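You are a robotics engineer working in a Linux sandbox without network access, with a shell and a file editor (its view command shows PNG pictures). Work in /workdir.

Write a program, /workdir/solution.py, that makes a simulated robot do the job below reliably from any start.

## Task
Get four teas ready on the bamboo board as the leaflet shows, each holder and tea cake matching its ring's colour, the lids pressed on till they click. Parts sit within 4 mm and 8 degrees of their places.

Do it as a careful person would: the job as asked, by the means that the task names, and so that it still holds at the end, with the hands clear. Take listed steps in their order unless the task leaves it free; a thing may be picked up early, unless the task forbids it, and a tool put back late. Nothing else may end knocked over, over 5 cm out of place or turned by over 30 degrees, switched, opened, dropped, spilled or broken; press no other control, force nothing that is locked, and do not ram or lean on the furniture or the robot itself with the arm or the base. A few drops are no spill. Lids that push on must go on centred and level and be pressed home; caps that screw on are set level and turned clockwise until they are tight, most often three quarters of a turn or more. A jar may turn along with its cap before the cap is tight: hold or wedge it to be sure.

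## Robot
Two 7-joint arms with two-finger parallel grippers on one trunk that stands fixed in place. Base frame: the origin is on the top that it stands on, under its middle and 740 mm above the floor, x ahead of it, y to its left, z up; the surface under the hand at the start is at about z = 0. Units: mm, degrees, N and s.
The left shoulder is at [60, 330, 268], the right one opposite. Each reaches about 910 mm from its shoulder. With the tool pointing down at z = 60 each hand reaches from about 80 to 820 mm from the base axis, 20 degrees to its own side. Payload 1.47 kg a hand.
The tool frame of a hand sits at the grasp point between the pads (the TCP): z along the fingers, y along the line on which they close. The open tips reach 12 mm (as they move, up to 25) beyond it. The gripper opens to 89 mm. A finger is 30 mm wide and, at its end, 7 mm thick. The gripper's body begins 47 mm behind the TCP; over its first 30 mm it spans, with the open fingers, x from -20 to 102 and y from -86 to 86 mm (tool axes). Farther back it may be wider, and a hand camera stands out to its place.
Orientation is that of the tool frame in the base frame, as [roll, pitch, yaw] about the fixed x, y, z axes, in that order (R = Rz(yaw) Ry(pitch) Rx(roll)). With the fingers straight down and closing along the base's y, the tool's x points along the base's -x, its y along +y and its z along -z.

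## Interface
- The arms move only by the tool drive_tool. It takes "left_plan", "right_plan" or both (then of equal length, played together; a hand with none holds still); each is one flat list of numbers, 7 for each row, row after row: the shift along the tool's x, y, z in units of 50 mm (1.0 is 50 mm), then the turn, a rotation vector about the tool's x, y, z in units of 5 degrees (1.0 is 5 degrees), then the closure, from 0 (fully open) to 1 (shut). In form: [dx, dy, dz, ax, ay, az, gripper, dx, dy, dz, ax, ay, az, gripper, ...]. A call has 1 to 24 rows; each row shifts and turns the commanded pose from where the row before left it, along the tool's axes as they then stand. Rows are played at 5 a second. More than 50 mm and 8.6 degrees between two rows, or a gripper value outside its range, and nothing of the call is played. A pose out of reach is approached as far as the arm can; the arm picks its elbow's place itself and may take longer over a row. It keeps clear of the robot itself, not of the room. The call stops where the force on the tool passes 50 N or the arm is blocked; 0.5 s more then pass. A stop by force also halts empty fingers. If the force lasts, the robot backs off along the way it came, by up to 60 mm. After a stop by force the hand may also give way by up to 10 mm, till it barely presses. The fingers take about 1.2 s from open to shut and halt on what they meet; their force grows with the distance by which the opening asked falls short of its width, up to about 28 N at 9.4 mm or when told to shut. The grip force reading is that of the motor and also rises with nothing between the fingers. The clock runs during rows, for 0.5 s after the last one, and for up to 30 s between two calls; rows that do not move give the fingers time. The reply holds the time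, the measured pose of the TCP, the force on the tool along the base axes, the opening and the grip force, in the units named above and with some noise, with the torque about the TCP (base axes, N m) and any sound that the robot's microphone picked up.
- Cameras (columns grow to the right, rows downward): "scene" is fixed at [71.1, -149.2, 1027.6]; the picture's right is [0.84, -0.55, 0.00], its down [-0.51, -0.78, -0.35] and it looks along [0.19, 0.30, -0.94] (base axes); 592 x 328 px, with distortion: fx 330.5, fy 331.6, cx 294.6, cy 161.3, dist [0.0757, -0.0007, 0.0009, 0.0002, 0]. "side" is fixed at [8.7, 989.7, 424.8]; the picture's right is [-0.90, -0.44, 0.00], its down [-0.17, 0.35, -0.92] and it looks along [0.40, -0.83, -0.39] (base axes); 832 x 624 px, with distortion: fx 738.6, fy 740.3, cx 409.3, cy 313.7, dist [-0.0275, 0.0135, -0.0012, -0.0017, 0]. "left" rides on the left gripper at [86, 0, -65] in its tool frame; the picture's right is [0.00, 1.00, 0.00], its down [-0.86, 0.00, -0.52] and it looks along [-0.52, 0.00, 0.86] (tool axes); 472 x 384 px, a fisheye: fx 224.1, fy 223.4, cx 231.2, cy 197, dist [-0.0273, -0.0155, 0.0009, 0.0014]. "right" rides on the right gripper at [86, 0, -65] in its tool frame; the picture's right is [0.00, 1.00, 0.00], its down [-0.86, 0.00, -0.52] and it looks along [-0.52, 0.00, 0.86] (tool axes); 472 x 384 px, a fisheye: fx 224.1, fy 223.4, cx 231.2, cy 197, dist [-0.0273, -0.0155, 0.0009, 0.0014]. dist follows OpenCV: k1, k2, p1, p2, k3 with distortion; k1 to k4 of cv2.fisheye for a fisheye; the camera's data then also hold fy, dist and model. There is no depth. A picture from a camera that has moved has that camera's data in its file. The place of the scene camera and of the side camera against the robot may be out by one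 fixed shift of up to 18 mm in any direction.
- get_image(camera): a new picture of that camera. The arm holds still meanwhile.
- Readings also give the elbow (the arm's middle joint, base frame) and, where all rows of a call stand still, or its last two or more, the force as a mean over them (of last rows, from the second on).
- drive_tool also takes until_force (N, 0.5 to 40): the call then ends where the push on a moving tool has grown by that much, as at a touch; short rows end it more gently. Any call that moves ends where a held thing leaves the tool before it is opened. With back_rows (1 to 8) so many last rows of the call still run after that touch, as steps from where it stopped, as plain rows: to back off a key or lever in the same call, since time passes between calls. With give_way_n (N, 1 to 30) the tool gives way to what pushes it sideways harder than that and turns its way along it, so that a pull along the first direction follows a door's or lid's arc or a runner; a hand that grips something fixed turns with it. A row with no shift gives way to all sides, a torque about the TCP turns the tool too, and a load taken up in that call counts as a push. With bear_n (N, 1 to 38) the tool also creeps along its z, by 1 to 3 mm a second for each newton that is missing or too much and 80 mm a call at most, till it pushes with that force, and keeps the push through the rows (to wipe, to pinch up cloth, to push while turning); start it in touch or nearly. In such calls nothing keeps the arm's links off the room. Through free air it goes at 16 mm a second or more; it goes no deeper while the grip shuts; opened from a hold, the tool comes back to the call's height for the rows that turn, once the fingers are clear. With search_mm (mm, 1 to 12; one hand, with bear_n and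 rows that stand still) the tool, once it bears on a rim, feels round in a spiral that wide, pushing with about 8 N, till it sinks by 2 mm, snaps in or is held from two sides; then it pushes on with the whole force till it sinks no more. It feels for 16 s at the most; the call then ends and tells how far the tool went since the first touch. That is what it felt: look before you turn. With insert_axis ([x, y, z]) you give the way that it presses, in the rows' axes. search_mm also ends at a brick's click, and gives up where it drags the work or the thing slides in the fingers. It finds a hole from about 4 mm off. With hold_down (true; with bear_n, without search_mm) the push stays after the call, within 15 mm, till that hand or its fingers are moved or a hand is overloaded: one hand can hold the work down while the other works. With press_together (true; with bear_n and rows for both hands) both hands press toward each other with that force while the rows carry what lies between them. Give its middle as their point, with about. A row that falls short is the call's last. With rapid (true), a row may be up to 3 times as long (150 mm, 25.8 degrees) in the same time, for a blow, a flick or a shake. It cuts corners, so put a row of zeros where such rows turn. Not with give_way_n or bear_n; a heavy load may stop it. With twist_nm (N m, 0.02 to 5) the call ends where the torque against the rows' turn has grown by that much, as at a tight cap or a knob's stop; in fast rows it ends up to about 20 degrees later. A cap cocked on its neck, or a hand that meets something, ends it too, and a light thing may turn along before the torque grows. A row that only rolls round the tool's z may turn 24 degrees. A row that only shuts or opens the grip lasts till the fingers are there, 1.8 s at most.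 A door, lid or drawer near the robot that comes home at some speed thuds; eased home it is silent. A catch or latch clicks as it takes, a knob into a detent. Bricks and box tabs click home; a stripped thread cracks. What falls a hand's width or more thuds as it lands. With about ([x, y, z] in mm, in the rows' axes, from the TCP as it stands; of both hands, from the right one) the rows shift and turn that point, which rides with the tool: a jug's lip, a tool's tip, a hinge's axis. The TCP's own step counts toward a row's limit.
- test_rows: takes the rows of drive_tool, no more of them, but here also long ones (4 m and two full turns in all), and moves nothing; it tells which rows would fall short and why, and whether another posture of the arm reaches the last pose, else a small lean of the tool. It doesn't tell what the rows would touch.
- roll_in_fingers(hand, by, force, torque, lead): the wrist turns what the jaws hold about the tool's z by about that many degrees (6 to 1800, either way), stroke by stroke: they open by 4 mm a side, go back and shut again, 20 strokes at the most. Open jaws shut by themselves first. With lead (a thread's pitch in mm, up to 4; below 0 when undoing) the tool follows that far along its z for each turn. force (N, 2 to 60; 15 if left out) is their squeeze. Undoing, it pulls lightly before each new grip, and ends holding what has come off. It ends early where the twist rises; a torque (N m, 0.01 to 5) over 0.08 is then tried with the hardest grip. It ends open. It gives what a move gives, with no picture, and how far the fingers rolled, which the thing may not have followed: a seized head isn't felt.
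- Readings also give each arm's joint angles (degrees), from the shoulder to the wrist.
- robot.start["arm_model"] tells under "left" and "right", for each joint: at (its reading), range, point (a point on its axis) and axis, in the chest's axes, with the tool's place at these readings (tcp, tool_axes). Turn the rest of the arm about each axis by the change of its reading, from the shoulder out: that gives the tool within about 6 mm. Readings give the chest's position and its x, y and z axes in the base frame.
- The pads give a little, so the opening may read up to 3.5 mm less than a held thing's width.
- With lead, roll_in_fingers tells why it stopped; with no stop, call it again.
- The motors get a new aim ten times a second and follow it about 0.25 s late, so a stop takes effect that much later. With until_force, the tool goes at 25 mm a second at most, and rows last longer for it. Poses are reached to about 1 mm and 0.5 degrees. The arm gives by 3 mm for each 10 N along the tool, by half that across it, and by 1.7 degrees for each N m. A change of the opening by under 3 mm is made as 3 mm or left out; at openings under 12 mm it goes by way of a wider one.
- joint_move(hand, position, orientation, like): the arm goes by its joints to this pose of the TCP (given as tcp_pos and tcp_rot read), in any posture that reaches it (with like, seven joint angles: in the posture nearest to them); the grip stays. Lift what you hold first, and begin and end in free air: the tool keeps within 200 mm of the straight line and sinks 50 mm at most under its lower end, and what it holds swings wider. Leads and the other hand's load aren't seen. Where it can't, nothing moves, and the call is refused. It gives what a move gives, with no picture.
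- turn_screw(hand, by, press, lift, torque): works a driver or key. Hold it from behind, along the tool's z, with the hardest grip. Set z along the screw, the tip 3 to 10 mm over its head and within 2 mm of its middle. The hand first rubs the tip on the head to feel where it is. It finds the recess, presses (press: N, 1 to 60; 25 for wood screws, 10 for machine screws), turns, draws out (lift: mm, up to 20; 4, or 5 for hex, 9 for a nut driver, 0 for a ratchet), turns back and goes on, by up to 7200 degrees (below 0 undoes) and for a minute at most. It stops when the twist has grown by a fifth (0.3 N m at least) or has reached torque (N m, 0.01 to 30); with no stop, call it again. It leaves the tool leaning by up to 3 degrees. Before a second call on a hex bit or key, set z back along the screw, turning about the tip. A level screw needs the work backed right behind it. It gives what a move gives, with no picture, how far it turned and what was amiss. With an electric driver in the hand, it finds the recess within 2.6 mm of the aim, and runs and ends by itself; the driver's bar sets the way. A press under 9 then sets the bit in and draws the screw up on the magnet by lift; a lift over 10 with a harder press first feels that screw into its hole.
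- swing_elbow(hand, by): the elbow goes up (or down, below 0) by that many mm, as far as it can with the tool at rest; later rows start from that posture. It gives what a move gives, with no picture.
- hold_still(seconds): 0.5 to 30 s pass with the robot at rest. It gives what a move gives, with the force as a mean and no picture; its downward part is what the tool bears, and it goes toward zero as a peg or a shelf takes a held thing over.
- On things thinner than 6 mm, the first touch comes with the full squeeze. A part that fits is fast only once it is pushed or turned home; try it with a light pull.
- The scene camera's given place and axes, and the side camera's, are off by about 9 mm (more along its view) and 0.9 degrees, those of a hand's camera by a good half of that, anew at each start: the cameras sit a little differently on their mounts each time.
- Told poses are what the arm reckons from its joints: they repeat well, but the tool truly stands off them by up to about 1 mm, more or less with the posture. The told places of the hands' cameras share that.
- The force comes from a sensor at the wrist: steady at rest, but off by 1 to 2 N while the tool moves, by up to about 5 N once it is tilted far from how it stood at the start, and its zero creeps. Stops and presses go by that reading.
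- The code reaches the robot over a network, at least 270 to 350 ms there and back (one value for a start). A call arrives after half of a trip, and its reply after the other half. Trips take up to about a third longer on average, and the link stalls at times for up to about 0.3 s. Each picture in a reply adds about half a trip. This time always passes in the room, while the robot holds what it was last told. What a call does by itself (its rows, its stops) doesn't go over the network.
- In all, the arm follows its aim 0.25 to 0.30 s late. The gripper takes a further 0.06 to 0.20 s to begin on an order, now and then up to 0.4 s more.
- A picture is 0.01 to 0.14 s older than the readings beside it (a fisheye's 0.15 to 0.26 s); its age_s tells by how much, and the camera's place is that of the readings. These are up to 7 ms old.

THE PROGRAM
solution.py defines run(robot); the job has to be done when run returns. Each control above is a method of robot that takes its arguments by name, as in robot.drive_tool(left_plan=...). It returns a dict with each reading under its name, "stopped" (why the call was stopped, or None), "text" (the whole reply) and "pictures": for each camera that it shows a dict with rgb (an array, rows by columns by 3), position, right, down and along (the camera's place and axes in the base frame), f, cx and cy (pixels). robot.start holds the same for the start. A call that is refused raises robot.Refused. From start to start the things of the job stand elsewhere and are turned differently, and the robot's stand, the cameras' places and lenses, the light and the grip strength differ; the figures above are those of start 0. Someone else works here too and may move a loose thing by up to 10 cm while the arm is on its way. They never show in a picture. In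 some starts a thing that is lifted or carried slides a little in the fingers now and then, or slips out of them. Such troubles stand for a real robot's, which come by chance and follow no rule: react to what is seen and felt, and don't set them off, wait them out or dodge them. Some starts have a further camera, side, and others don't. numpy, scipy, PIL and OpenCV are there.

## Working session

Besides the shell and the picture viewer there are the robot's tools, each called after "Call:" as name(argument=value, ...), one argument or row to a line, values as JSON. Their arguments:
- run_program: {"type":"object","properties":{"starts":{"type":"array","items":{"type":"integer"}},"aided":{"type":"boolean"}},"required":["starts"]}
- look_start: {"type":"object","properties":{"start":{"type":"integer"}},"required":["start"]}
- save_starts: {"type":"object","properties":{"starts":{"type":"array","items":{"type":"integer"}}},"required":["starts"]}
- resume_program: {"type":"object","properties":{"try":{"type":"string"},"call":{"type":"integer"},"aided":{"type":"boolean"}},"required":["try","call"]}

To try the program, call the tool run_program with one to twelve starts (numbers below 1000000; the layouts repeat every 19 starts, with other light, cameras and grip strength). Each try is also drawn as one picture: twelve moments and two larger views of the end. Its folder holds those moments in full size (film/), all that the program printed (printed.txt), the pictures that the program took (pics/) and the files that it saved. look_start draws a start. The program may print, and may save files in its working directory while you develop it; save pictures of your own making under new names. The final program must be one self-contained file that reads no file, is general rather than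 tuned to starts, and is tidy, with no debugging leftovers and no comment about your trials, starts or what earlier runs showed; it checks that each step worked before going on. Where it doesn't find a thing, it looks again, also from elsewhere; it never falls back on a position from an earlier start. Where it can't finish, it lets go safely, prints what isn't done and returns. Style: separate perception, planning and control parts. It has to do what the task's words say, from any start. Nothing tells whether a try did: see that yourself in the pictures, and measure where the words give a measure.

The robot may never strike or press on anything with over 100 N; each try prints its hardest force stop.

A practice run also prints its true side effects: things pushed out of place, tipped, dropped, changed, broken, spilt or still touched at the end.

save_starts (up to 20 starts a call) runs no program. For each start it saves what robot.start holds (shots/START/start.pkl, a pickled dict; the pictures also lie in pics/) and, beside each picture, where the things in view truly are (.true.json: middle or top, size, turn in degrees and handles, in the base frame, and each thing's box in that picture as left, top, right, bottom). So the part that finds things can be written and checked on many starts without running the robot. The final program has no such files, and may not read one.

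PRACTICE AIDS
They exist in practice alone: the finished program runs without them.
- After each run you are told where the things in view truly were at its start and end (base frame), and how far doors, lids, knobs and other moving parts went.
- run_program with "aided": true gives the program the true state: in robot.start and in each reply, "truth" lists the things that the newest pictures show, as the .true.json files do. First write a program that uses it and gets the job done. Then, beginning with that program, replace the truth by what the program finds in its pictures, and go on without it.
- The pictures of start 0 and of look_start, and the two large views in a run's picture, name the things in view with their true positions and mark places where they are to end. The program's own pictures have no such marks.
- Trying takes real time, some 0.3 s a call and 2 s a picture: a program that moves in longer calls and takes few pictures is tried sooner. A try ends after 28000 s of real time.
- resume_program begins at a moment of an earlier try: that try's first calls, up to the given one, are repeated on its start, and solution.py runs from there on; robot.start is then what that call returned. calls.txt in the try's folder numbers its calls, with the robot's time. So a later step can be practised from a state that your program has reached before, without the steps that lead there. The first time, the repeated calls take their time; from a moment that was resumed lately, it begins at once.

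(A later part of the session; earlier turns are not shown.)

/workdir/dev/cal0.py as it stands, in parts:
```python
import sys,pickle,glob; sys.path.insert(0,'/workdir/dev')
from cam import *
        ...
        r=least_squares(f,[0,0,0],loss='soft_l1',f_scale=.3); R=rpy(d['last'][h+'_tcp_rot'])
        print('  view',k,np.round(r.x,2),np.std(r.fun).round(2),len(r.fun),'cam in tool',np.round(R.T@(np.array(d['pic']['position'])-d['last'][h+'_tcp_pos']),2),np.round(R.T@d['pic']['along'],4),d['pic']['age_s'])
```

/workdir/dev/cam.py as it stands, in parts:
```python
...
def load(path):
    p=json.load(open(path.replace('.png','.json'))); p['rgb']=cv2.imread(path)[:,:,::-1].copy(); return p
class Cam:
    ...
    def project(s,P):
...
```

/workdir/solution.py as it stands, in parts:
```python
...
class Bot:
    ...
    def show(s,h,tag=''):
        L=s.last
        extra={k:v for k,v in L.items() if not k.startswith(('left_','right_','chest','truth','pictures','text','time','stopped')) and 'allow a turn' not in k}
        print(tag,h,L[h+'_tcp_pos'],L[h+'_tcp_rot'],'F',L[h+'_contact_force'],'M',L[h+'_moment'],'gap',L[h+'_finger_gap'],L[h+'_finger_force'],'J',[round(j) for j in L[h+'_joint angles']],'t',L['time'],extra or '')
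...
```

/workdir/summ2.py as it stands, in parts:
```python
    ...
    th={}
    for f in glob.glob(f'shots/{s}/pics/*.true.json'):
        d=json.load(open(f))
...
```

```bash
cd /workdir; cat > dev/col.py <<'E'
import sys,json,glob; sys.path.insert(0,'/workdir/dev')
from cam import *
import collections
S=collections.defaultdict(list)
def patch(c,P):
    uv=c.project(np.array(P,float)); q=(np.array(P)-c.c)@c.R.T
    if np.hypot(uv[0]-c.cx,uv[1]-c.cy)>205 or not(4<uv[1]<235): return None
    u,v=np.round(uv).astype(int); return np.median(c.rgb[v-2:v+3,u-2:u+3].reshape(-1,3),0)
ims=[]
for s in range(19):
    T={}
    for f in glob.glob(f'shots/{s}/pics/*.true.json'):
        for t in json.load(open(f))['things']: T[(t['name'],tuple(t['centre']))]=t
    for h in ('left','right'):
        c=Cam(load(f'shots/{s}/pics/000_{h}.png'))
        body=np.median(c.rgb[362:378,190:280].reshape(-1,3),0)
        out={'body':body}
        for (n,p),t in T.items():
            if 'lid' in n: k='lid'; p=(p[0],p[1],22)
            elif 'cake' in n: k=n.split()[0]
            elif 'board' in n:
                k='bamboo'; p=(p[0]+52,p[1],18)
            else: continue
            v=patch(c,p)
            if v is not None: out[k]=v
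            if k in('red','blue'):
                v=patch(c,(p[0]+45,p[1],4))
                if v is not None: out['tray']=v
            if k=='bamboo':
                v=patch(c,(p[0]+85,p[1],0))
                if v is not None: out['table']=v
        for k,v in out.items(): S[k].append(np.r_[v,np.log((v[[0,2]]+4)/(v[1]+4)), np.log((v[[0,2]]+4)/(v[1]+4))-np.log((body[[0,2]]+4)/(body[1]+4)),v[1]/body[1]])
    if s in(1,4,7,9,10,11,13,16): ims.append(cv2.resize(c.rgb[::-1,::-1,::-1],None,fx=.95,fy=.95))
np.set_printoptions(precision=2,suppress=True,linewidth=200)
for k,v in S.items():
    v=np.array(v); print(k,len(v)); print('   lo',np.percentile(v,5,0),'\n   md',np.median(v,0),'\n   hi',np.percentile(v,95,0))
top=np.vstack([np.hstack(ims[:4]),np.hstack(ims[4:])])
# unwrap cup
rows=[]
for f,cen,z0 in [('006_start2/pics/037_right.png',(452,-185),4),('006_start2/pics/087_right.png',(347,-15),12),('007_start2/pics/095_right.png',(347,-14.5),12),('008_start2/pics/096_right.png',(347,-15),12)]:
    c=Cam(load('runs/'+f)); c.c=c.c+[0,0,1.5]
    a=np.radians(np.arange(60,270,.5)); z=np.arange(74,34,-.33)
    Z,A=np.meshgrid(z,a,indexing='ij'); r=23+Z/74*9.3
    uv=c.project(np.stack([cen[0]+r*np.cos(A),cen[1]+r*np.sin(A),z0+Z],-1)).astype(np.float32)
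    im=cv2.remap(c.rgb,uv[...,0],uv[...,1],cv2.INTER_CUBIC)[:,:,::-1].copy()
    for d in range(60,270,30): cv2.putText(im,str(d),((d-60)*2,118),0,.35,(0,0,255))
    rows.append(im)
u=np.hstack(rows); u=cv2.copyMakeBorder(u,0,0,0,top.shape[1]-u.shape[1],0)
cv2.imwrite('pics/v.png',np.vstack([top,u]))
E
python3 dev/col.py
```

```text
body 38
   lo [34.   39.85 51.1  -0.13 -0.01  0.    0.    1.  ] 
   md [107.5  112.   118.5   -0.04   0.07   0.     0.     1.  ] 
   hi [156.82 162.45 173.45   0.03   0.18   0.     0.     1.  ]
table 38
   lo [45.   35.   18.85  0.22 -0.61  0.27 -0.7   0.25] 
   md [75.5  56.   31.    0.27 -0.51  0.31 -0.6   0.48] 
   hi [104.15  80.3   48.     0.35  -0.37   0.38  -0.46   1.3 ]
yellow 19
   lo [80.8  68.6  20.3   0.09 -1.09  0.12 -1.2   0.54] 
   md [127.   109.    43.     0.14  -0.91   0.18  -0.94   1.  ] 
   hi [189.5  158.7   65.2    0.21  -0.66   0.25  -0.74   3.44]
red 25
   lo [65.2  27.4  28.4   0.14 -0.03  0.17 -0.14  0.21] 
   md [113.    51.    51.     0.83   0.04   0.86  -0.02   0.48] 
   hi [158.2   71.8   81.8    0.92   0.12   0.99   0.06   1.22]
tray 38
   lo [53.7  59.4  72.95 -0.17  0.1  -0.11 -0.04  0.52] 
   md [73.5  81.5  96.5  -0.1   0.15 -0.06  0.08  0.68] 
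   hi [ 97.45 109.45 128.45  -0.02   0.22   0.01   0.14   2.02]
lid 38
   lo [140.55 147.65 161.3   -0.12   0.03  -0.07  -0.12   1.23] 
   md [176.   184.   200.5   -0.06   0.06  -0.02  -0.01   1.58] 
   hi [212.9  223.3  233.95   0.01   0.12   0.05   0.07   4.6 ]
bamboo 37
   lo [69.   62.8  43.6   0.09 -0.39  0.12 -0.52  0.47] 
   md [121.    95.    69.     0.15  -0.32   0.19  -0.4    0.85] 
   hi [164.8  145.6  112.2    0.2   -0.16   0.27  -0.26   2.69]
blue 24
   lo [26.3  45.6  78.65 -0.58  0.36 -0.54  0.23  0.37] 
   md [ 38.    67.   118.5   -0.49   0.63  -0.44   0.54   0.59] 
   hi [ 55.4   84.7  166.25  -0.32   0.71  -0.26   0.62   1.83]
green 20
   lo [26.85 54.75 41.85 -0.81 -0.41 -0.77 -0.51  0.48] 
   md [40.5  86.5  59.5  -0.72 -0.36 -0.66 -0.46  0.85] 
   hi [ 58.25 123.35  86.05  -0.36  -0.14  -0.25  -0.25   2.12]
```

View /workdir/pics/v.png

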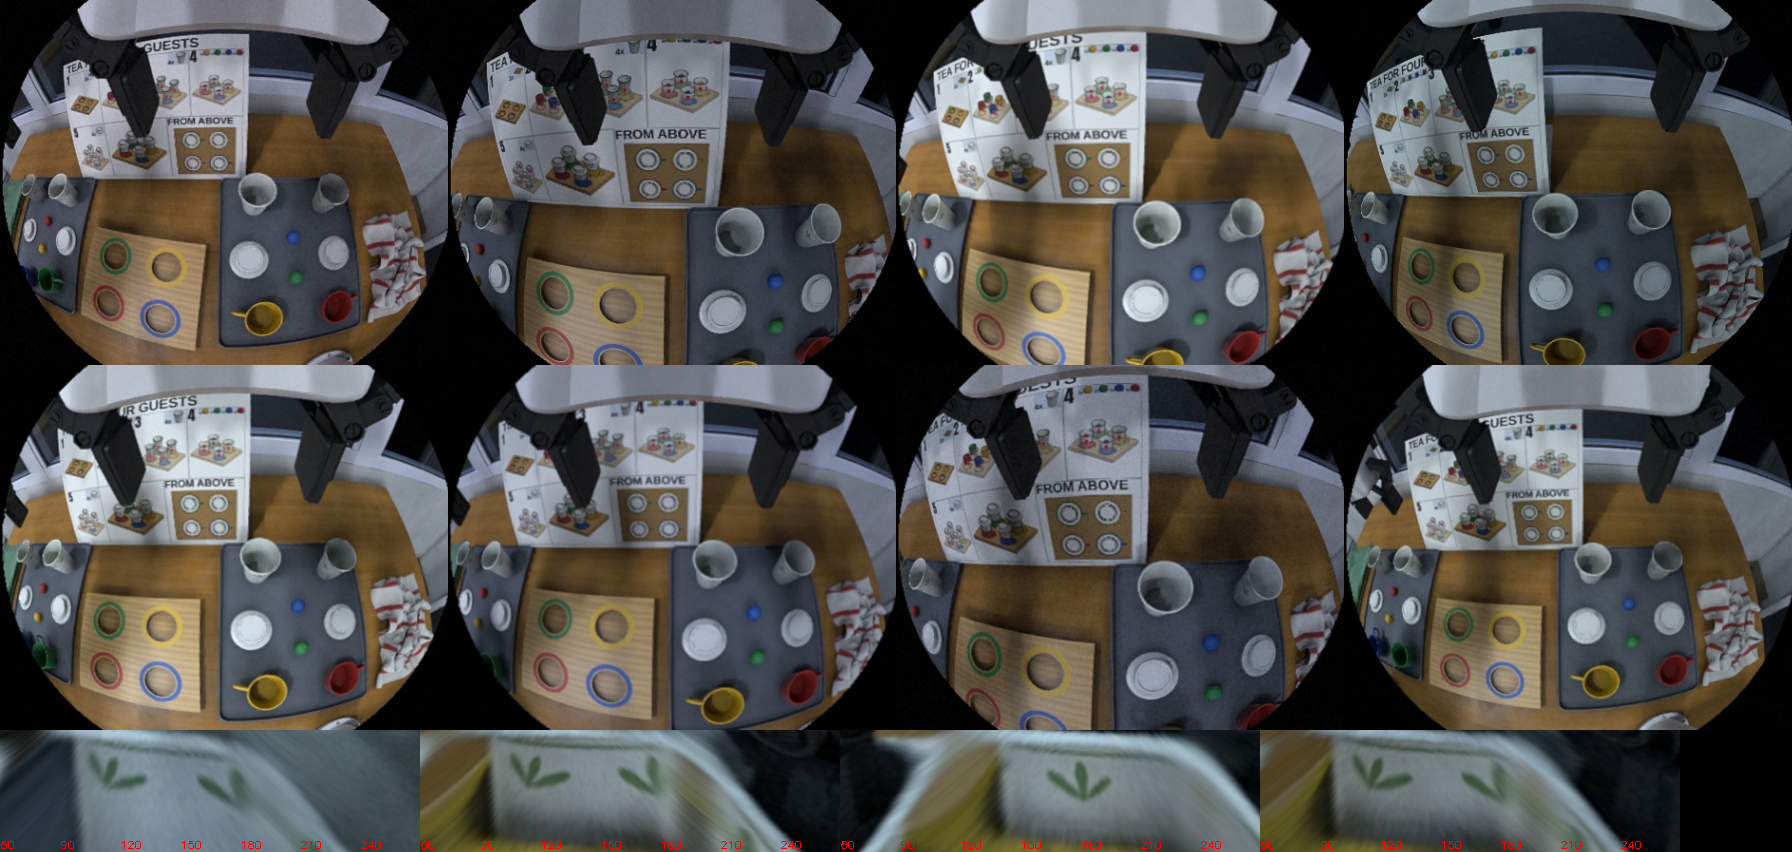

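```bash
mkdir -p /workdir/src; cd /workdir
cat > src/a_head.py <<'E'
"""Gets four teas ready on the bamboo board, in the order of the leaflet.

Holders go into the rings of their colour with the handles to the right, cups into the holders,
tea cakes into the cups, and the lids are pressed on till they click.

The file has five parts: what is known of the things, perception, planning, control, and the job.
Units are mm, degrees and N; positions are in the base frame unless said otherwise.
"""
from dataclasses import dataclass, field, replace

import cv2
import numpy as np
from scipy.ndimage import gaussian_filter1d, map_coordinates, maximum_filter
from scipy.spatial.transform import Rotation

UP = np.array([0.0, 0.0, 1.0])


def wrap(angle, period=360.0):
    return (angle + period / 2) % period - period / 2


def heading(angle):
    """Level unit vector(s) at the given azimuth(s)."""
    a = np.radians(angle)
    return np.stack([np.cos(a), np.sin(a), np.zeros_like(a)], -1)


def azimuth(v):
    return float(np.degrees(np.arctan2(v[1], v[0])))


def unit(v):
    return v / np.maximum(np.linalg.norm(v, axis=-1, keepdims=True), 1e-9)


def turned(rotation_vector):
    """Rotation matrix of a rotation vector in degrees."""
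    return Rotation.from_rotvec(rotation_vector, degrees=True).as_matrix()


def apart(a, b):
    """Level distance between two points."""
    return float(np.hypot(a[0] - b[0], a[1] - b[1]))


def at_height(point, z):
    return np.array([point[0], point[1], z], float)


# =================================================================================================
# The things: parts, board and gripper
# =================================================================================================

STEPS = ('holder', 'cup', 'cake', 'lid')

# Outline of each kind of part as (height, radius), from its underside up.
PROFILE = {
    'holder': np.array([(0, 26.5), (42, 31.0)]),
    'cup': np.array([(0, 23.0), (71.3, 32.3), (71.7, 33.5), (72.7, 34.0), (73.8, 33.3)]),
    'cake': np.array([(0, 13.0), (9, 13.3), (13, 12.2), (16.2, 9.5), (18.5, 5.8), (19.6, 1.0)]),
    'lid': np.array([(0, 31.0), (3.9, 31.0), (4, 37.0), (6.5, 37.0), (6.6, 26.2), (18.5, 26.0)]),
}
HOLDER_BORE = 28.8
# Middle line of a holder's handle as (distance from the axis, height).
HANDLE = np.array([(35, 36.5), (40, 36.5), (45, 36), (49, 34), (50.5, 29), (50.5, 24), (49, 19),
                   (45, 16.5), (40, 16)])
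LEAF_PERIOD = 72.0      # a cup's print repeats so many degrees round
LEAF_TURN = 306.0       # where the leaflet shows a leaf, from the board's long side

TABLE_Z, TRAY_Z, BOARD_Z = 0.0, 4.0, 18.0
BOARD_HALF = np.array([125.0, 105.0])
RING_AT = {'green': (-56, 52), 'yellow': (56, 52), 'red': (-56, -52), 'blue': (56, -52)}
RING_RADII = (31.0, 38.75)
SEAT_Z = {'holder': 8.0, 'cup': 12.0, 'cake': 18.0, 'lid': 82.0}    # undersides, when in place


@dataclass(eq=False)
class Part:
    kind: str
    colour: str
    base: np.ndarray                                    # middle of its underside
    frame: np.ndarray = field(default_factory=lambda: np.eye(3))    # z is its axis
    turn: float = None      # azimuth of a holder's handle or of a leaf on a cup, if known
    match: float = 0.0      # share of its outline that the picture bore out

    @property
    def height(self):
        return PROFILE[self.kind][-1, 0]

    @property
    def radius(self):
        return PROFILE[self.kind][:, 1].max()

    @property
    def tilt(self):
        return float(np.degrees(np.arccos(np.clip(self.frame[2, 2], -1, 1))))

    def __str__(self):
        return f'{self.colour} {self.kind}'

    def on_axis(self, height):
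        return self.base + height * self.frame[:, 2]

    def to_world(self, points):
        return self.base + points @ self.frame.T

    def contains(self, points):
        local = (points - self.base) @ self.frame
        heights, radii = PROFILE[self.kind].T
        wall = np.interp(local[..., 2], heights, radii, left=0, right=0)
        return np.hypot(local[..., 0], local[..., 1]) < wall


@dataclass
class Board:
    centre: np.ndarray      # on its top
    turn: float             # azimuth of its long side, from the green ring to the yellow one

    def ring(self, colour):
        x, y = RING_AT[colour]
        return self.centre + x * heading(self.turn) + y * heading(self.turn + 90)

    def covers(self, points, margin=0.0):
        sides = heading(np.array([self.turn, self.turn + 90]))
        return (np.abs((points - self.centre) @ sides.T) < BOARD_HALF + margin).all(-1)


def tip_reach(gap):
    """How far the finger tips stand beyond the TCP: they swing on links as they close."""
    return np.sqrt(55.0 ** 2 - (gap / 2 - 9.0) ** 2) - 30.0


def gripper_boxes(gap):
    """Fingers, links and body as (low corner, high corner) in the tool frame."""
    tip, y = tip_reach(gap), gap / 2
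    side = [((-15.5, y, tip - 45), (15.5, y + 7.5, tip)),
            ((-9, y, tip - 45), (9, y + 13, tip - 12)),
            ((-18, y, tip - 58), (18, y + 19, tip - 37)),
            ((-18, y, -80), (18, y + 42, tip - 50))]
    mirrored = [((a[0], -b[1], a[2]), (b[0], -a[1], b[2])) for a, b in side]
    return np.array(side + mirrored + [((-24, -56, -120), (24, 56, -44))], float)


CAMERA_BOX = np.array([(20, -20, -100), (108, 20, -50)], float)
E
cat > src/b_perception.py <<'E'


# =================================================================================================
# Perception
# =================================================================================================

# Each colour stands out in one weighted sum of the logarithms of red, green and blue.
COLOUR_WEIGHTS = {'red': (1.0, -1.5, 0.5), 'green': (-1.0, 1.4, -0.4), 'blue': (-0.5, -0.5, 1.0),
                  'yellow': (-0.6, 1.6, -1.0)}
# Hue (direction of log(R/G), log(G/B)) with its spread, and the least saturation.
COLOUR_HUE = {'red': (0, 28, 0.35), 'green': (145, 30, 0.3), 'blue': (232, 30, 0.35),
              'yellow': (84, 13, 0.55)}
DAYLIGHT_CAST = np.array([-0.05, -0.07])
LEAST_EDGE = 0.035      # least change of a feature per pixel that counts as an edge
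FIELD_OF_VIEW = 60.0    # from the optical axis


class View:
    """A hand camera's picture, with the pose of the camera and of the gripper that carries it."""

    def __init__(self, picture, gap, tool_in_camera, correction):
        self.focal = np.array([picture['f'], picture['fy']])
        self.middle = np.array([picture['cx'], picture['cy']])
        self.distortion = np.array(picture['dist'])
        self.told_eye = np.array(picture['position'], float)
        self.told_axes = Rotation.from_matrix(
            np.array([picture['right'], picture['down'], picture['along']]).T).as_matrix()
        self.tcp = self.told_eye + self.told_axes @ tool_in_camera[0]
        self.tool_axes = self.told_axes @ tool_in_camera[1]
        self.boxes = gripper_boxes(gap)
        self.correct(correction)

        rgb = cv2.GaussianBlur(picture['rgb'].astype(np.float32), (0, 0), 0.7)
        logs = np.log(rgb + 6)
        self.features = {name: logs @ np.float32(w) for name, w in COLOUR_WEIGHTS.items()}
        self.features.update(white=logs.min(2), bright=logs.max(2),
                             red_over_green=logs[..., 0] - logs[..., 1],
                             green_over_blue=logs[..., 1] - logs[..., 2])

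    def correct(self, correction):
        """Applies the camera's error of mounting: a shift and a turn in its own axes."""
        self.eye = self.told_eye + self.told_axes @ correction[:3]
        self.axes = self.told_axes @ turned(correction[3:])

    def project(self, points):
        """Pixels of points, and whether the picture holds them."""
        local = (points - self.eye) @ self.axes
        off_axis = np.maximum(np.hypot(local[..., 0], local[..., 1]), 1e-9)
        angle = np.arctan2(off_axis, local[..., 2])
        bent = angle * np.polyval([*self.distortion[::-1], 1], angle ** 2)
        pixels = local[..., :2] * (bent / off_axis)[..., None] * self.focal + self.middle
        size = np.array(self.features['white'].shape[::-1])
        inside = ((pixels > 3) & (pixels < size - 4)).all(-1) & (np.degrees(angle) < FIELD_OF_VIEW)
        return pixels, inside

    def sample(self, feature, points):
        pixels = np.moveaxis(self.project(points)[0], -1, 0)[::-1]
        return map_coordinates(self.features[feature], pixels, order=1, mode='nearest')

    def pixel_size(self, points):
        return np.linalg.norm(points - self.eye, axis=-1) / self.focal[0]

    def shows(self, points, others=()):
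        """Which points are in the picture and hidden neither by the gripper nor by other parts."""
        shown = self.project(points)[1]
        start = (self.eye - self.tcp) @ self.tool_axes
        rays = (points - self.eye) @ self.tool_axes + 1e-9
        for low, high in self.boxes:
            a, b = (low - start) / rays, (high - start) / rays
            enter, leave = np.minimum(a, b).max(-1), np.maximum(a, b).min(-1)
            shown &= ~((enter < leave) & (enter < 1) & (leave > 0))
        for part in others:
            sight, length = unit(points - self.eye), np.linalg.norm(points - self.eye, axis=-1)
            nearest = sight @ (part.on_axis(part.height / 2) - self.eye)
            along = np.minimum(nearest[..., None] + np.arange(-50, 51, 2), length[..., None] - 2)
            shown &= ~part.contains(self.eye + along[..., None] * sight[..., None, :]).any(-1)
        return shown

    def colour_at(self, points):
        """The name of the colour that most of these points show."""
        chroma = np.array([np.median(self.sample(name, points))
                           for name in ('red_over_green', 'green_over_blue')]) - DAYLIGHT_CAST
        saturation = np.linalg.norm(chroma)
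        for name, (hue, spread, least) in COLOUR_HUE.items():
            if saturation > least and abs(wrap(azimuth(chroma) - hue)) < spread:
                return name
        return 'white' if saturation < 0.26 else 'wood'

    def edge_offsets(self, feature, points, normals, reach):
        """Where, within reach along each normal, the feature falls most steeply; nan if nowhere."""
        pixel = self.pixel_size(points)
        half = int(np.ceil(max(reach / np.median(pixel), 2.0) / 0.5)) + 3
        steps = 0.5 * np.arange(-half, half + 1) * pixel[:, None]
        profile = self.sample(feature, points[:, None] + steps[..., None] * normals[:, None])
        fall = -gaussian_filter1d(profile, 1.2, axis=1, order=1, mode='nearest') / 0.5
        before, here, after = fall[:, 2:-4], fall[:, 3:-3], fall[:, 4:-2]
        nearness = 1 - 0.5 * np.linspace(-1, 1, here.shape[1]) ** 2
        peaks = np.where((here >= before) & (here > after), here, 0)
        rows, best = np.arange(len(points)), (peaks * nearness).argmax(1)
        before, here, after = before[rows, best], here[rows, best], after[rows, best]
        fraction = 0.5 * (before - after) / np.minimum(before - 2 * here + after, -1e-9)
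        offsets = steps[rows, best + 3] + fraction * 0.5 * pixel
        return np.where(peaks[rows, best] > LEAST_EDGE, offsets, np.nan)


def robust_step(jacobian, offsets, scale, spread, drift):
    """Change of the unknowns that best explains the offsets, heeding few of those that misfit.

    Each unknown is drawn back to its first value, from which it has drifted, as its spread tells.
    """
    found = np.isfinite(offsets)
    jacobian, offsets = jacobian[found], offsets[found]
    stiffness = 1 / np.square(spread)
    step, weights = np.zeros(len(spread)), np.ones(len(offsets))
    for width in (4, 2, 1, 1, 1):
        weighted = jacobian.T * weights / scale ** 2
        step = np.linalg.solve(weighted @ jacobian + np.diag(stiffness),
                               weighted @ offsets - stiffness * drift)
        weights = 1 / (1 + ((offsets - jacobian @ step) / (width * scale)) ** 2) ** 2
    return step


def close_share(view, points, offsets):
    """Share of the points that have an edge right at them."""
    return float(np.mean(np.abs(offsets) < 0.5 + 0.7 * view.pixel_size(points)))


def circle_seeds(view, feature, radius, z, centre, span, count):
    """The likeliest middles of level circles at height z across which the feature falls."""
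    cell = 2.0
    ticks = np.arange(-span - radius, span + radius, cell)
    grid = at_height(centre, z) + np.stack(np.meshgrid(ticks, ticks, [0.0], indexing='ij'), -1)
    grid = grid[:, :, 0]
    flat = cv2.GaussianBlur(view.sample(feature, grid), (0, 0), 0.8)
    slope = np.stack(np.gradient(flat), -1)
    slope *= (view.shows(grid) / np.sqrt((slope ** 2).sum(-1) + 0.05 ** 2))[..., None]
    ticks = cell * np.arange(-int(radius / cell) - 3, int(radius / cell) + 4)
    spokes = np.stack(np.meshgrid(ticks, ticks, indexing='ij'), -1)
    band = np.exp(-0.5 * ((np.linalg.norm(spokes, axis=-1) - radius) / 1.5) ** 2)
    kernel = -unit(spokes) * (band / band.sum())[..., None]
    score = sum(cv2.filter2D(slope[..., i].astype(float), -1, kernel[..., i],
                             borderType=cv2.BORDER_CONSTANT) for i in range(2))
    peaks = (score == maximum_filter(score, 7)) & (score > 0.15)
    order = np.argsort(-score[peaks])[:count]
    return list(grid[peaks][order])


# ---- the board, and the hand cameras' mounting --------------------------------------------------

def ring_edges(view, board, reach, others=()):
    """Points on the rings' edges, their normals across the line of sight, and the offsets seen."""
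    spokes = heading(np.arange(0, 360, 6.0))
    found = [(np.zeros((0, 3)), np.zeros((0, 3)), np.zeros(0))]
    for colour in RING_AT:
        for radius, outward in zip(RING_RADII, (-1, 1)):
            points = board.ring(colour) + radius * spokes
            normals = unit(np.cross(points - view.eye, np.cross(spokes, UP))) * outward
            normals *= np.sign((normals * spokes).sum(1) * outward)[:, None]
            shown = view.shows(points, others) & view.shows(points + 2 * normals, others)
            if shown.any():
                points, normals = points[shown], normals[shown]
                found.append((points, normals, view.edge_offsets(colour, points, normals, reach)))
    return [np.concatenate(column) for column in zip(*found)]


def board_jacobian(board, points, normals):
    swing = np.radians(np.cross(UP, points - board.centre))
    return np.column_stack([normals[:, :2], (normals * swing).sum(1)])


def fit_board(view, board, others=(), reaches=(4, 2, 1.2), least=0.5):
    """The board's pose near a guess, or None if the picture does not bear it out."""
    for reach in reaches:
        points, normals, offsets = ring_edges(view, board, reach, others)
        if len(points) < 50:
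            return None
        step = robust_step(board_jacobian(board, points, normals), offsets, reach / 4,
                           (10, 10, 5), 0)
        board = Board(board.centre + [step[0], step[1], 0], board.turn + step[2])
    points, _, offsets = ring_edges(view, board, 1.2, others)
    return board if close_share(view, points, offsets) >= least else None


def find_board(view, others=(), least=0.5):
    """Searches the whole picture for rings that lie as those of the board do."""
    seeds = [(colour, seed) for colour in RING_AT
             for seed in circle_seeds(view, colour, RING_RADII[1], BOARD_Z, view.tcp, 400, 3)]
    guesses = []
    for first, a in seeds:
        for second, b in seeds:
            link = np.subtract(RING_AT[second], RING_AT[first])
            if first < second and abs(apart(a, b) - np.linalg.norm(link)) < 9:
                board = Board(np.zeros(3), wrap(azimuth(b - a) - azimuth(link)))
                board.centre = (a + b - board.ring(first) - board.ring(second)) / 2
                rings = {colour for colour, seed in seeds if apart(seed, board.ring(colour)) < 12}
                guesses.append((len(rings), board))
    for _, guess in sorted(guesses, key=lambda entry: -entry[0])[:5]:
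        board = fit_board(view, guess, others, (6, 4, 2, 1.2), least)
        if board:
            return board
    return None


def calibrate(views, board):
    """The hand camera's error of mounting and the board's pose, from views of the empty board.

    Gives None for both if the views do not agree.
    """
    correction = np.zeros(6)
    boards = [fit_board(view, board, reaches=(14, 10, 6, 4, 3), least=0) for view in views]
    if None in boards:
        return None, None
    for reach in (4, 3, 2, 1.5, 1.2, 1.2):
        rows, misfits = [], []
        for view, own in zip(views, boards):
            points, normals, offsets = ring_edges(view, own, reach)
            on_board = board.centre + (points - own.centre) @ turned((board.turn - own.turn) * UP).T
            swing = np.radians(np.cross(points - view.eye, normals))
            rows.append(np.hstack([-normals @ view.told_axes, -swing @ view.told_axes,
                                   board_jacobian(board, on_board, normals)]))
            misfits.append(offsets - (normals * (on_board - points)).sum(1))
        step = robust_step(np.vstack(rows), np.concatenate(misfits), reach / 3,
                           (3, 3, 3, 0.15, 0.15, 0.15, 50, 50, 50), np.r_[correction, 0, 0, 0])
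        correction = correction + step[:6]
        board = Board(board.centre + [step[6], step[7], 0], board.turn + step[8])
        boards = [board] * len(views)
        for view in views:
            view.correct(correction)
    for view in views:
        points, _, offsets = ring_edges(view, board, 1.2)
        if close_share(view, points, offsets) < 0.6:
            return None, None
    return correction, board


# ---- the parts ----------------------------------------------------------------------------------

def outline(part, eye):
    """Points of a part's outline as seen from the eye, with outward normals across the sight."""
    local_eye = (eye - part.base) @ part.frame
    distance, facing = max(np.hypot(*local_eye[:2]), 1e-6), azimuth(local_eye)
    profile = PROFILE[part.kind]
    points, tangents = [], []
    spokes = heading(np.arange(0, 360, 5.0))
    for z, radius in profile:
        points.append(radius * spokes + z * UP)
        tangents.append(np.cross(UP, spokes))
    for (z0, r0), (z1, r1) in zip(profile, profile[1:]):
        grazing = (r0 + (r1 - r0) / (z1 - z0) * (local_eye[2] - z0)) / distance
        if abs(grazing) < 1 and z1 - z0 > 3:
            for spoke in heading(facing + np.degrees(np.arccos(grazing)) * np.array([-1, 1])):
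                low, high = r0 * spoke + z0 * UP, r1 * spoke + z1 * UP
                points.append(np.linspace(low, high, int((z1 - z0) / 2.5) + 2)[1:-1])
                tangents.append(np.tile(high - low, (len(points[-1]), 1)))
    points = part.to_world(np.vstack(points))
    sight = unit(points - eye)
    normals = unit(np.cross(sight, np.vstack(tangents) @ part.frame.T))
    normals *= np.sign((normals * (points - part.on_axis(part.height / 2))).sum(1))[:, None]
    past = (points + 0.25 * normals)[:, None] + np.arange(-90, 90, 1.0)[:, None] * sight[:, None]
    free = ~part.contains(past).any(1)
    return points[free], normals[free]


def part_edges(view, part, reach, others):
    """The part's edges in view, as ring_edges gives them, and the share of them that is in view."""
    points, normals = outline(part, view.eye)
    above = points[:, 2] > (BOARD_Z + 6 if part.kind == 'holder' and part.base[2] > 6 else -5)
    contours = [(part.colour, points[above], normals[above])]
    if part.kind == 'holder':
        spokes = heading(np.arange(0, 360, 6.0))
        points = part.to_world(HOLDER_BORE * spokes + part.height * UP)
        normals = unit(np.cross(points - view.eye, np.cross(UP, spokes) @ part.frame.T))
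        normals *= -np.sign((normals * (spokes @ part.frame.T)).sum(1))[:, None]
        contours.append(('bright', points, normals))
    found = [(np.zeros((0, 3)), np.zeros((0, 3)), np.zeros(0))]
    for feature, points, normals in contours:
        shown = view.shows(points + normals, others) & view.shows(points - normals, others)
        if shown.any():
            points, normals = points[shown], normals[shown]
            found.append((points, normals, view.edge_offsets(feature, points, normals, reach)))
    points, normals, offsets = [np.concatenate(column) for column in zip(*found)]
    return points, normals, offsets, len(points) / sum(len(c[1]) for c in contours)


def fit_part(view, guess, others=(), reaches=(5, 3, 1.5), shifts=None, turns=(), least_shown=0.3):
    """Moves a guess onto the edges in the picture; its match tells how well they bear it out.

    shifts and turns list the ways in which it may move, each a vector as long as is likely.
    """
    shifts = np.array([(10, 0, 0), (0, 10, 0)] if shifts is None else shifts, float)
    turns = np.array(turns, float).reshape(-1, 3)
    part, drift = replace(guess, match=0.0), np.zeros(len(shifts) + len(turns))
    for reach in reaches:
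        points, normals, offsets, shown = part_edges(view, part, reach, others)
        if shown < least_shown:
            return part
        pivot = part.on_axis(0.8 * part.height)
        swing = np.radians(np.cross(points - pivot, normals))
        step = robust_step(np.hstack([normals @ shifts.T, swing @ turns.T]), offsets,
                           max(reach / 4, 0.4), np.ones(len(drift)), drift)
        drift += step
        rotation = turned(step[len(shifts):] @ turns)
        part.base = pivot + rotation @ (part.base - pivot) + step[:len(shifts)] @ shifts
        part.frame = rotation @ part.frame
    points, normals, offsets, shown = part_edges(view, part, 1.5, others)
    if shown >= least_shown and view.colour_at(points - 2.0 * normals) == part.colour:
        part.match = close_share(view, points, offsets)
    return part
E
cat > dev/build.py <<'E'
import sys,glob
s=''.join(open(f).read() for f in sorted(glob.glob('/workdir/src/*.py')))
open('/workdir/dev/core.py','w').write(s)
for extra in sys.argv[1:]: s+='\n\n'+open(f'/workdir/dev/{extra}.py').read()
open('/workdir/solution.py','w').write(s)
E
python3 dev/build.py
cat > dev/t1.py <<'E'
import sys,pickle,glob,time; sys.path.insert(0,'/workdir/dev')
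from core import *
np.set_printoptions(precision=2,suppress=True,linewidth=200)
def mount(d,h):
    p=d['pic']; A=np.array([p['right'],p['down'],p['along']]).T
    R=Rotation.from_euler('xyz',d['last'][h+'_tcp_rot'],degrees=True).as_matrix()
    return A.T@(np.array(d['last'][h+'_tcp_pos'])-p['position']),A.T@R
if __name__=='__main__':
  for n in 'holder_hover holder_at holder_held holder_over cup_hover cup_at cup_held cup_over cake_hover cake_at cake_over'.split():
    d=pickle.load(open(f'runs/006_start2/{n}.pkl','rb')); m=mount(d,'right'); print(n,m[1].T@-m[0],end='; ')
  print()
  for h in ('right','left'):
    D=[pickle.load(open(f,'rb')) for f in sorted(glob.glob(f'runs/005_start2/cal_{h}_*.pkl'))]
    V=[View(d['pic'],89,m,np.zeros(6)) for d in D]
    t=time.time(); B=[find_board(v,least=.3) for v in V]; print(B,time.time()-t)
    t=time.time(); print(calibrate(V,B[0]),time.time()-t)
E
python3 dev/t1.py
```

```text
holder_hover [ 86.69  -0.43 -64.71]; holder_at [ 86.5   -0.28 -64.8 ]; holder_held [ 86.64  -0.09 -64.51]; holder_over [ 85.9    0.38 -64.3 ]; cup_hover [ 86.52   0.13 -64.15]; cup_at [ 86.58   0.32 -64.25]; cup_held [ 86.66   0.13 -64.34]; cup_over [ 86.66  -0.06 -64.45]; cake_hover [ 86.38  -0.02 -64.55]; cake_at [ 86.82   0.26 -64.65]; cake_over [ 86.77   0.2  -64.3 ]; 
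[Board(centre=array([295.14,  38.53,  18.  ]), turn=np.float64(-90.72222488039974)), Board(centre=array([293.74,  39.32,  18.  ]), turn=np.float64(-90.6942917256649)), Board(centre=array([294.99,  40.89,  18.  ]), turn=np.float64(-90.66355363053376)), Board(centre=array([296.36,  39.57,  18.  ]), turn=np.float64(-90.6839797159051)), Board(centre=array([296.56,  39.83,  18.  ]), turn=np.float64(-90.7200622943364))] 7.6550376415252686
(array([ 1.42,  0.73, -3.03, -0.  , -0.03, -0.03]), Board(centre=array([295.03,  39.4 ,  18.  ]), turn=np.float64(-90.66147237633933))) 0.8706831932067871
[Board(centre=array([300.54,  45.12,  18.  ]), turn=np.float64(-90.18035902877197)), Board(centre=array([301.16,  35.92,  18.  ]), turn=np.float64(-90.22527575186791)), Board(centre=array([291.77,  44.52,  18.  ]), turn=np.float64(-90.23005364252515)), Board(centre=array([292.3,  36.1,  18. ]), turn=np.float64(-90.19387220332315))] 6.511540412902832
(array([ 3.46, -3.31, -4.34,  0.03,  0.19,  0.1 ]), Board(centre=array([296.39,  40.32,  18.  ]), turn=np.float64(-90.20853288035498))) 0.7444877624511719
```

```bash
cd /workdir && ls && cat src/a_head.py
```

```text
dev
pics
runs
shots
solution.py
src
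start0
summ.py
summ2.py
"""Gets four teas ready on the bamboo board, in the order of the leaflet.

Holders go into the rings of their colour with the handles to the right, cups into the holders,
tea cakes into the cups, and the lids are pressed on till they click.

The file has five parts: what is known of the things, perception, planning, control, and the job.
Units are mm, degrees and N; positions are in the base frame unless said otherwise.
"""
from dataclasses import dataclass, field, replace

import cv2
import numpy as np
from scipy.ndimage import gaussian_filter1d, map_coordinates, maximum_filter
from scipy.spatial.transform import Rotation

UP = np.array([0.0, 0.0, 1.0])


def wrap(angle, period=360.0):
    return (angle + period / 2) % period - period / 2


def heading(angle):
    """Level unit vector(s) at the given azimuth(s)."""
    a = np.radians(angle)
    return np.stack([np.cos(a), np.sin(a), np.zeros_like(a)], -1)


def azimuth(v):
    return float(np.degrees(np.arctan2(v[1], v[0])))


def unit(v):
    return v / np.maximum(np.linalg.norm(v, axis=-1, keepdims=True), 1e-9)


def turned(rotation_vector):
    """Rotation matrix of a rotation vector in degrees."""
    return Rotation.from_rotvec(rotation_vector, degrees=True).as_matrix()


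def apart(a, b):
    """Level distance between two points."""
    return float(np.hypot(a[0] - b[0], a[1] - b[1]))


def at_height(point, z):
    return np.array([point[0], point[1], z], float)


# =================================================================================================
# The things: parts, board and gripper
# =================================================================================================

STEPS = ('holder', 'cup', 'cake', 'lid')

# Outline of each kind of part as (height, radius), from its underside up.
PROFILE = {
    'holder': np.array([(0, 26.5), (42, 31.0)]),
    'cup': np.array([(0, 23.0), (71.3, 32.3), (71.7, 33.5), (72.7, 34.0), (73.8, 33.3)]),
    'cake': np.array([(0, 13.0), (9, 13.3), (13, 12.2), (16.2, 9.5), (18.5, 5.8), (19.6, 1.0)]),
    'lid': np.array([(0, 31.0), (3.9, 31.0), (4, 37.0), (6.5, 37.0), (6.6, 26.2), (18.5, 26.0)]),
}
HOLDER_BORE = 28.8
# Middle line of a holder's handle as (distance from the axis, height).
HANDLE = np.array([(35, 36.5), (40, 36.5), (45, 36), (49, 34), (50.5, 29), (50.5, 24), (49, 19),
                   (45, 16.5), (40, 16)])
LEAF_PERIOD = 72.0      # a cup's print repeats so many degrees round
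LEAF_TURN = 306.0       # where the leaflet shows a leaf, from the board's long side

TABLE_Z, TRAY_Z, BOARD_Z = 0.0, 4.0, 18.0
BOARD_HALF = np.array([125.0, 105.0])
RING_AT = {'green': (-56, 52), 'yellow': (56, 52), 'red': (-56, -52), 'blue': (56, -52)}
RING_RADII = (31.0, 38.75)
SEAT_Z = {'holder': 8.0, 'cup': 12.0, 'cake': 18.0, 'lid': 82.0}    # undersides, when in place


@dataclass(eq=False)
class Part:
    kind: str
    colour: str
    base: np.ndarray                                    # middle of its underside
    frame: np.ndarray = field(default_factory=lambda: np.eye(3))    # z is its axis
    turn: float = None      # azimuth of a holder's handle or of a leaf on a cup, if known
    match: float = 0.0      # share of its outline that the picture bore out

    @property
    def height(self):
        return PROFILE[self.kind][-1, 0]

    @property
    def radius(self):
        return PROFILE[self.kind][:, 1].max()

    @property
    def tilt(self):
        return float(np.degrees(np.arccos(np.clip(self.frame[2, 2], -1, 1))))

    def __str__(self):
        return f'{self.colour} {self.kind}'

    def on_axis(self, height):
        return self.base + height * self.frame[:, 2]

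    def to_world(self, points):
        return self.base + points @ self.frame.T

    def contains(self, points):
        local = (points - self.base) @ self.frame
        heights, radii = PROFILE[self.kind].T
        wall = np.interp(local[..., 2], heights, radii, left=0, right=0)
        return np.hypot(local[..., 0], local[..., 1]) < wall


@dataclass
class Board:
    centre: np.ndarray      # on its top
    turn: float             # azimuth of its long side, from the green ring to the yellow one

    def ring(self, colour):
        x, y = RING_AT[colour]
        return self.centre + x * heading(self.turn) + y * heading(self.turn + 90)

    def covers(self, points, margin=0.0):
        sides = heading(np.array([self.turn, self.turn + 90]))
        return (np.abs((points - self.centre) @ sides.T) < BOARD_HALF + margin).all(-1)


def tip_reach(gap):
    """How far the finger tips stand beyond the TCP: they swing on links as they close."""
    return np.sqrt(55.0 ** 2 - (gap / 2 - 9.0) ** 2) - 30.0


def gripper_boxes(gap):
    """Fingers, links and body as (low corner, high corner) in the tool frame."""
    tip, y = tip_reach(gap), gap / 2
    side = [((-15.5, y, tip - 45), (15.5, y + 7.5, tip)),
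            ((-9, y, tip - 45), (9, y + 13, tip - 12)),
            ((-18, y, tip - 58), (18, y + 19, tip - 37)),
            ((-18, y, -80), (18, y + 42, tip - 50))]
    mirrored = [((a[0], -b[1], a[2]), (b[0], -a[1], b[2])) for a, b in side]
    return np.array(side + mirrored + [((-24, -56, -120), (24, 56, -44))], float)


CAMERA_BOX = np.array([(20, -20, -100), (108, 20, -50)], float)
```

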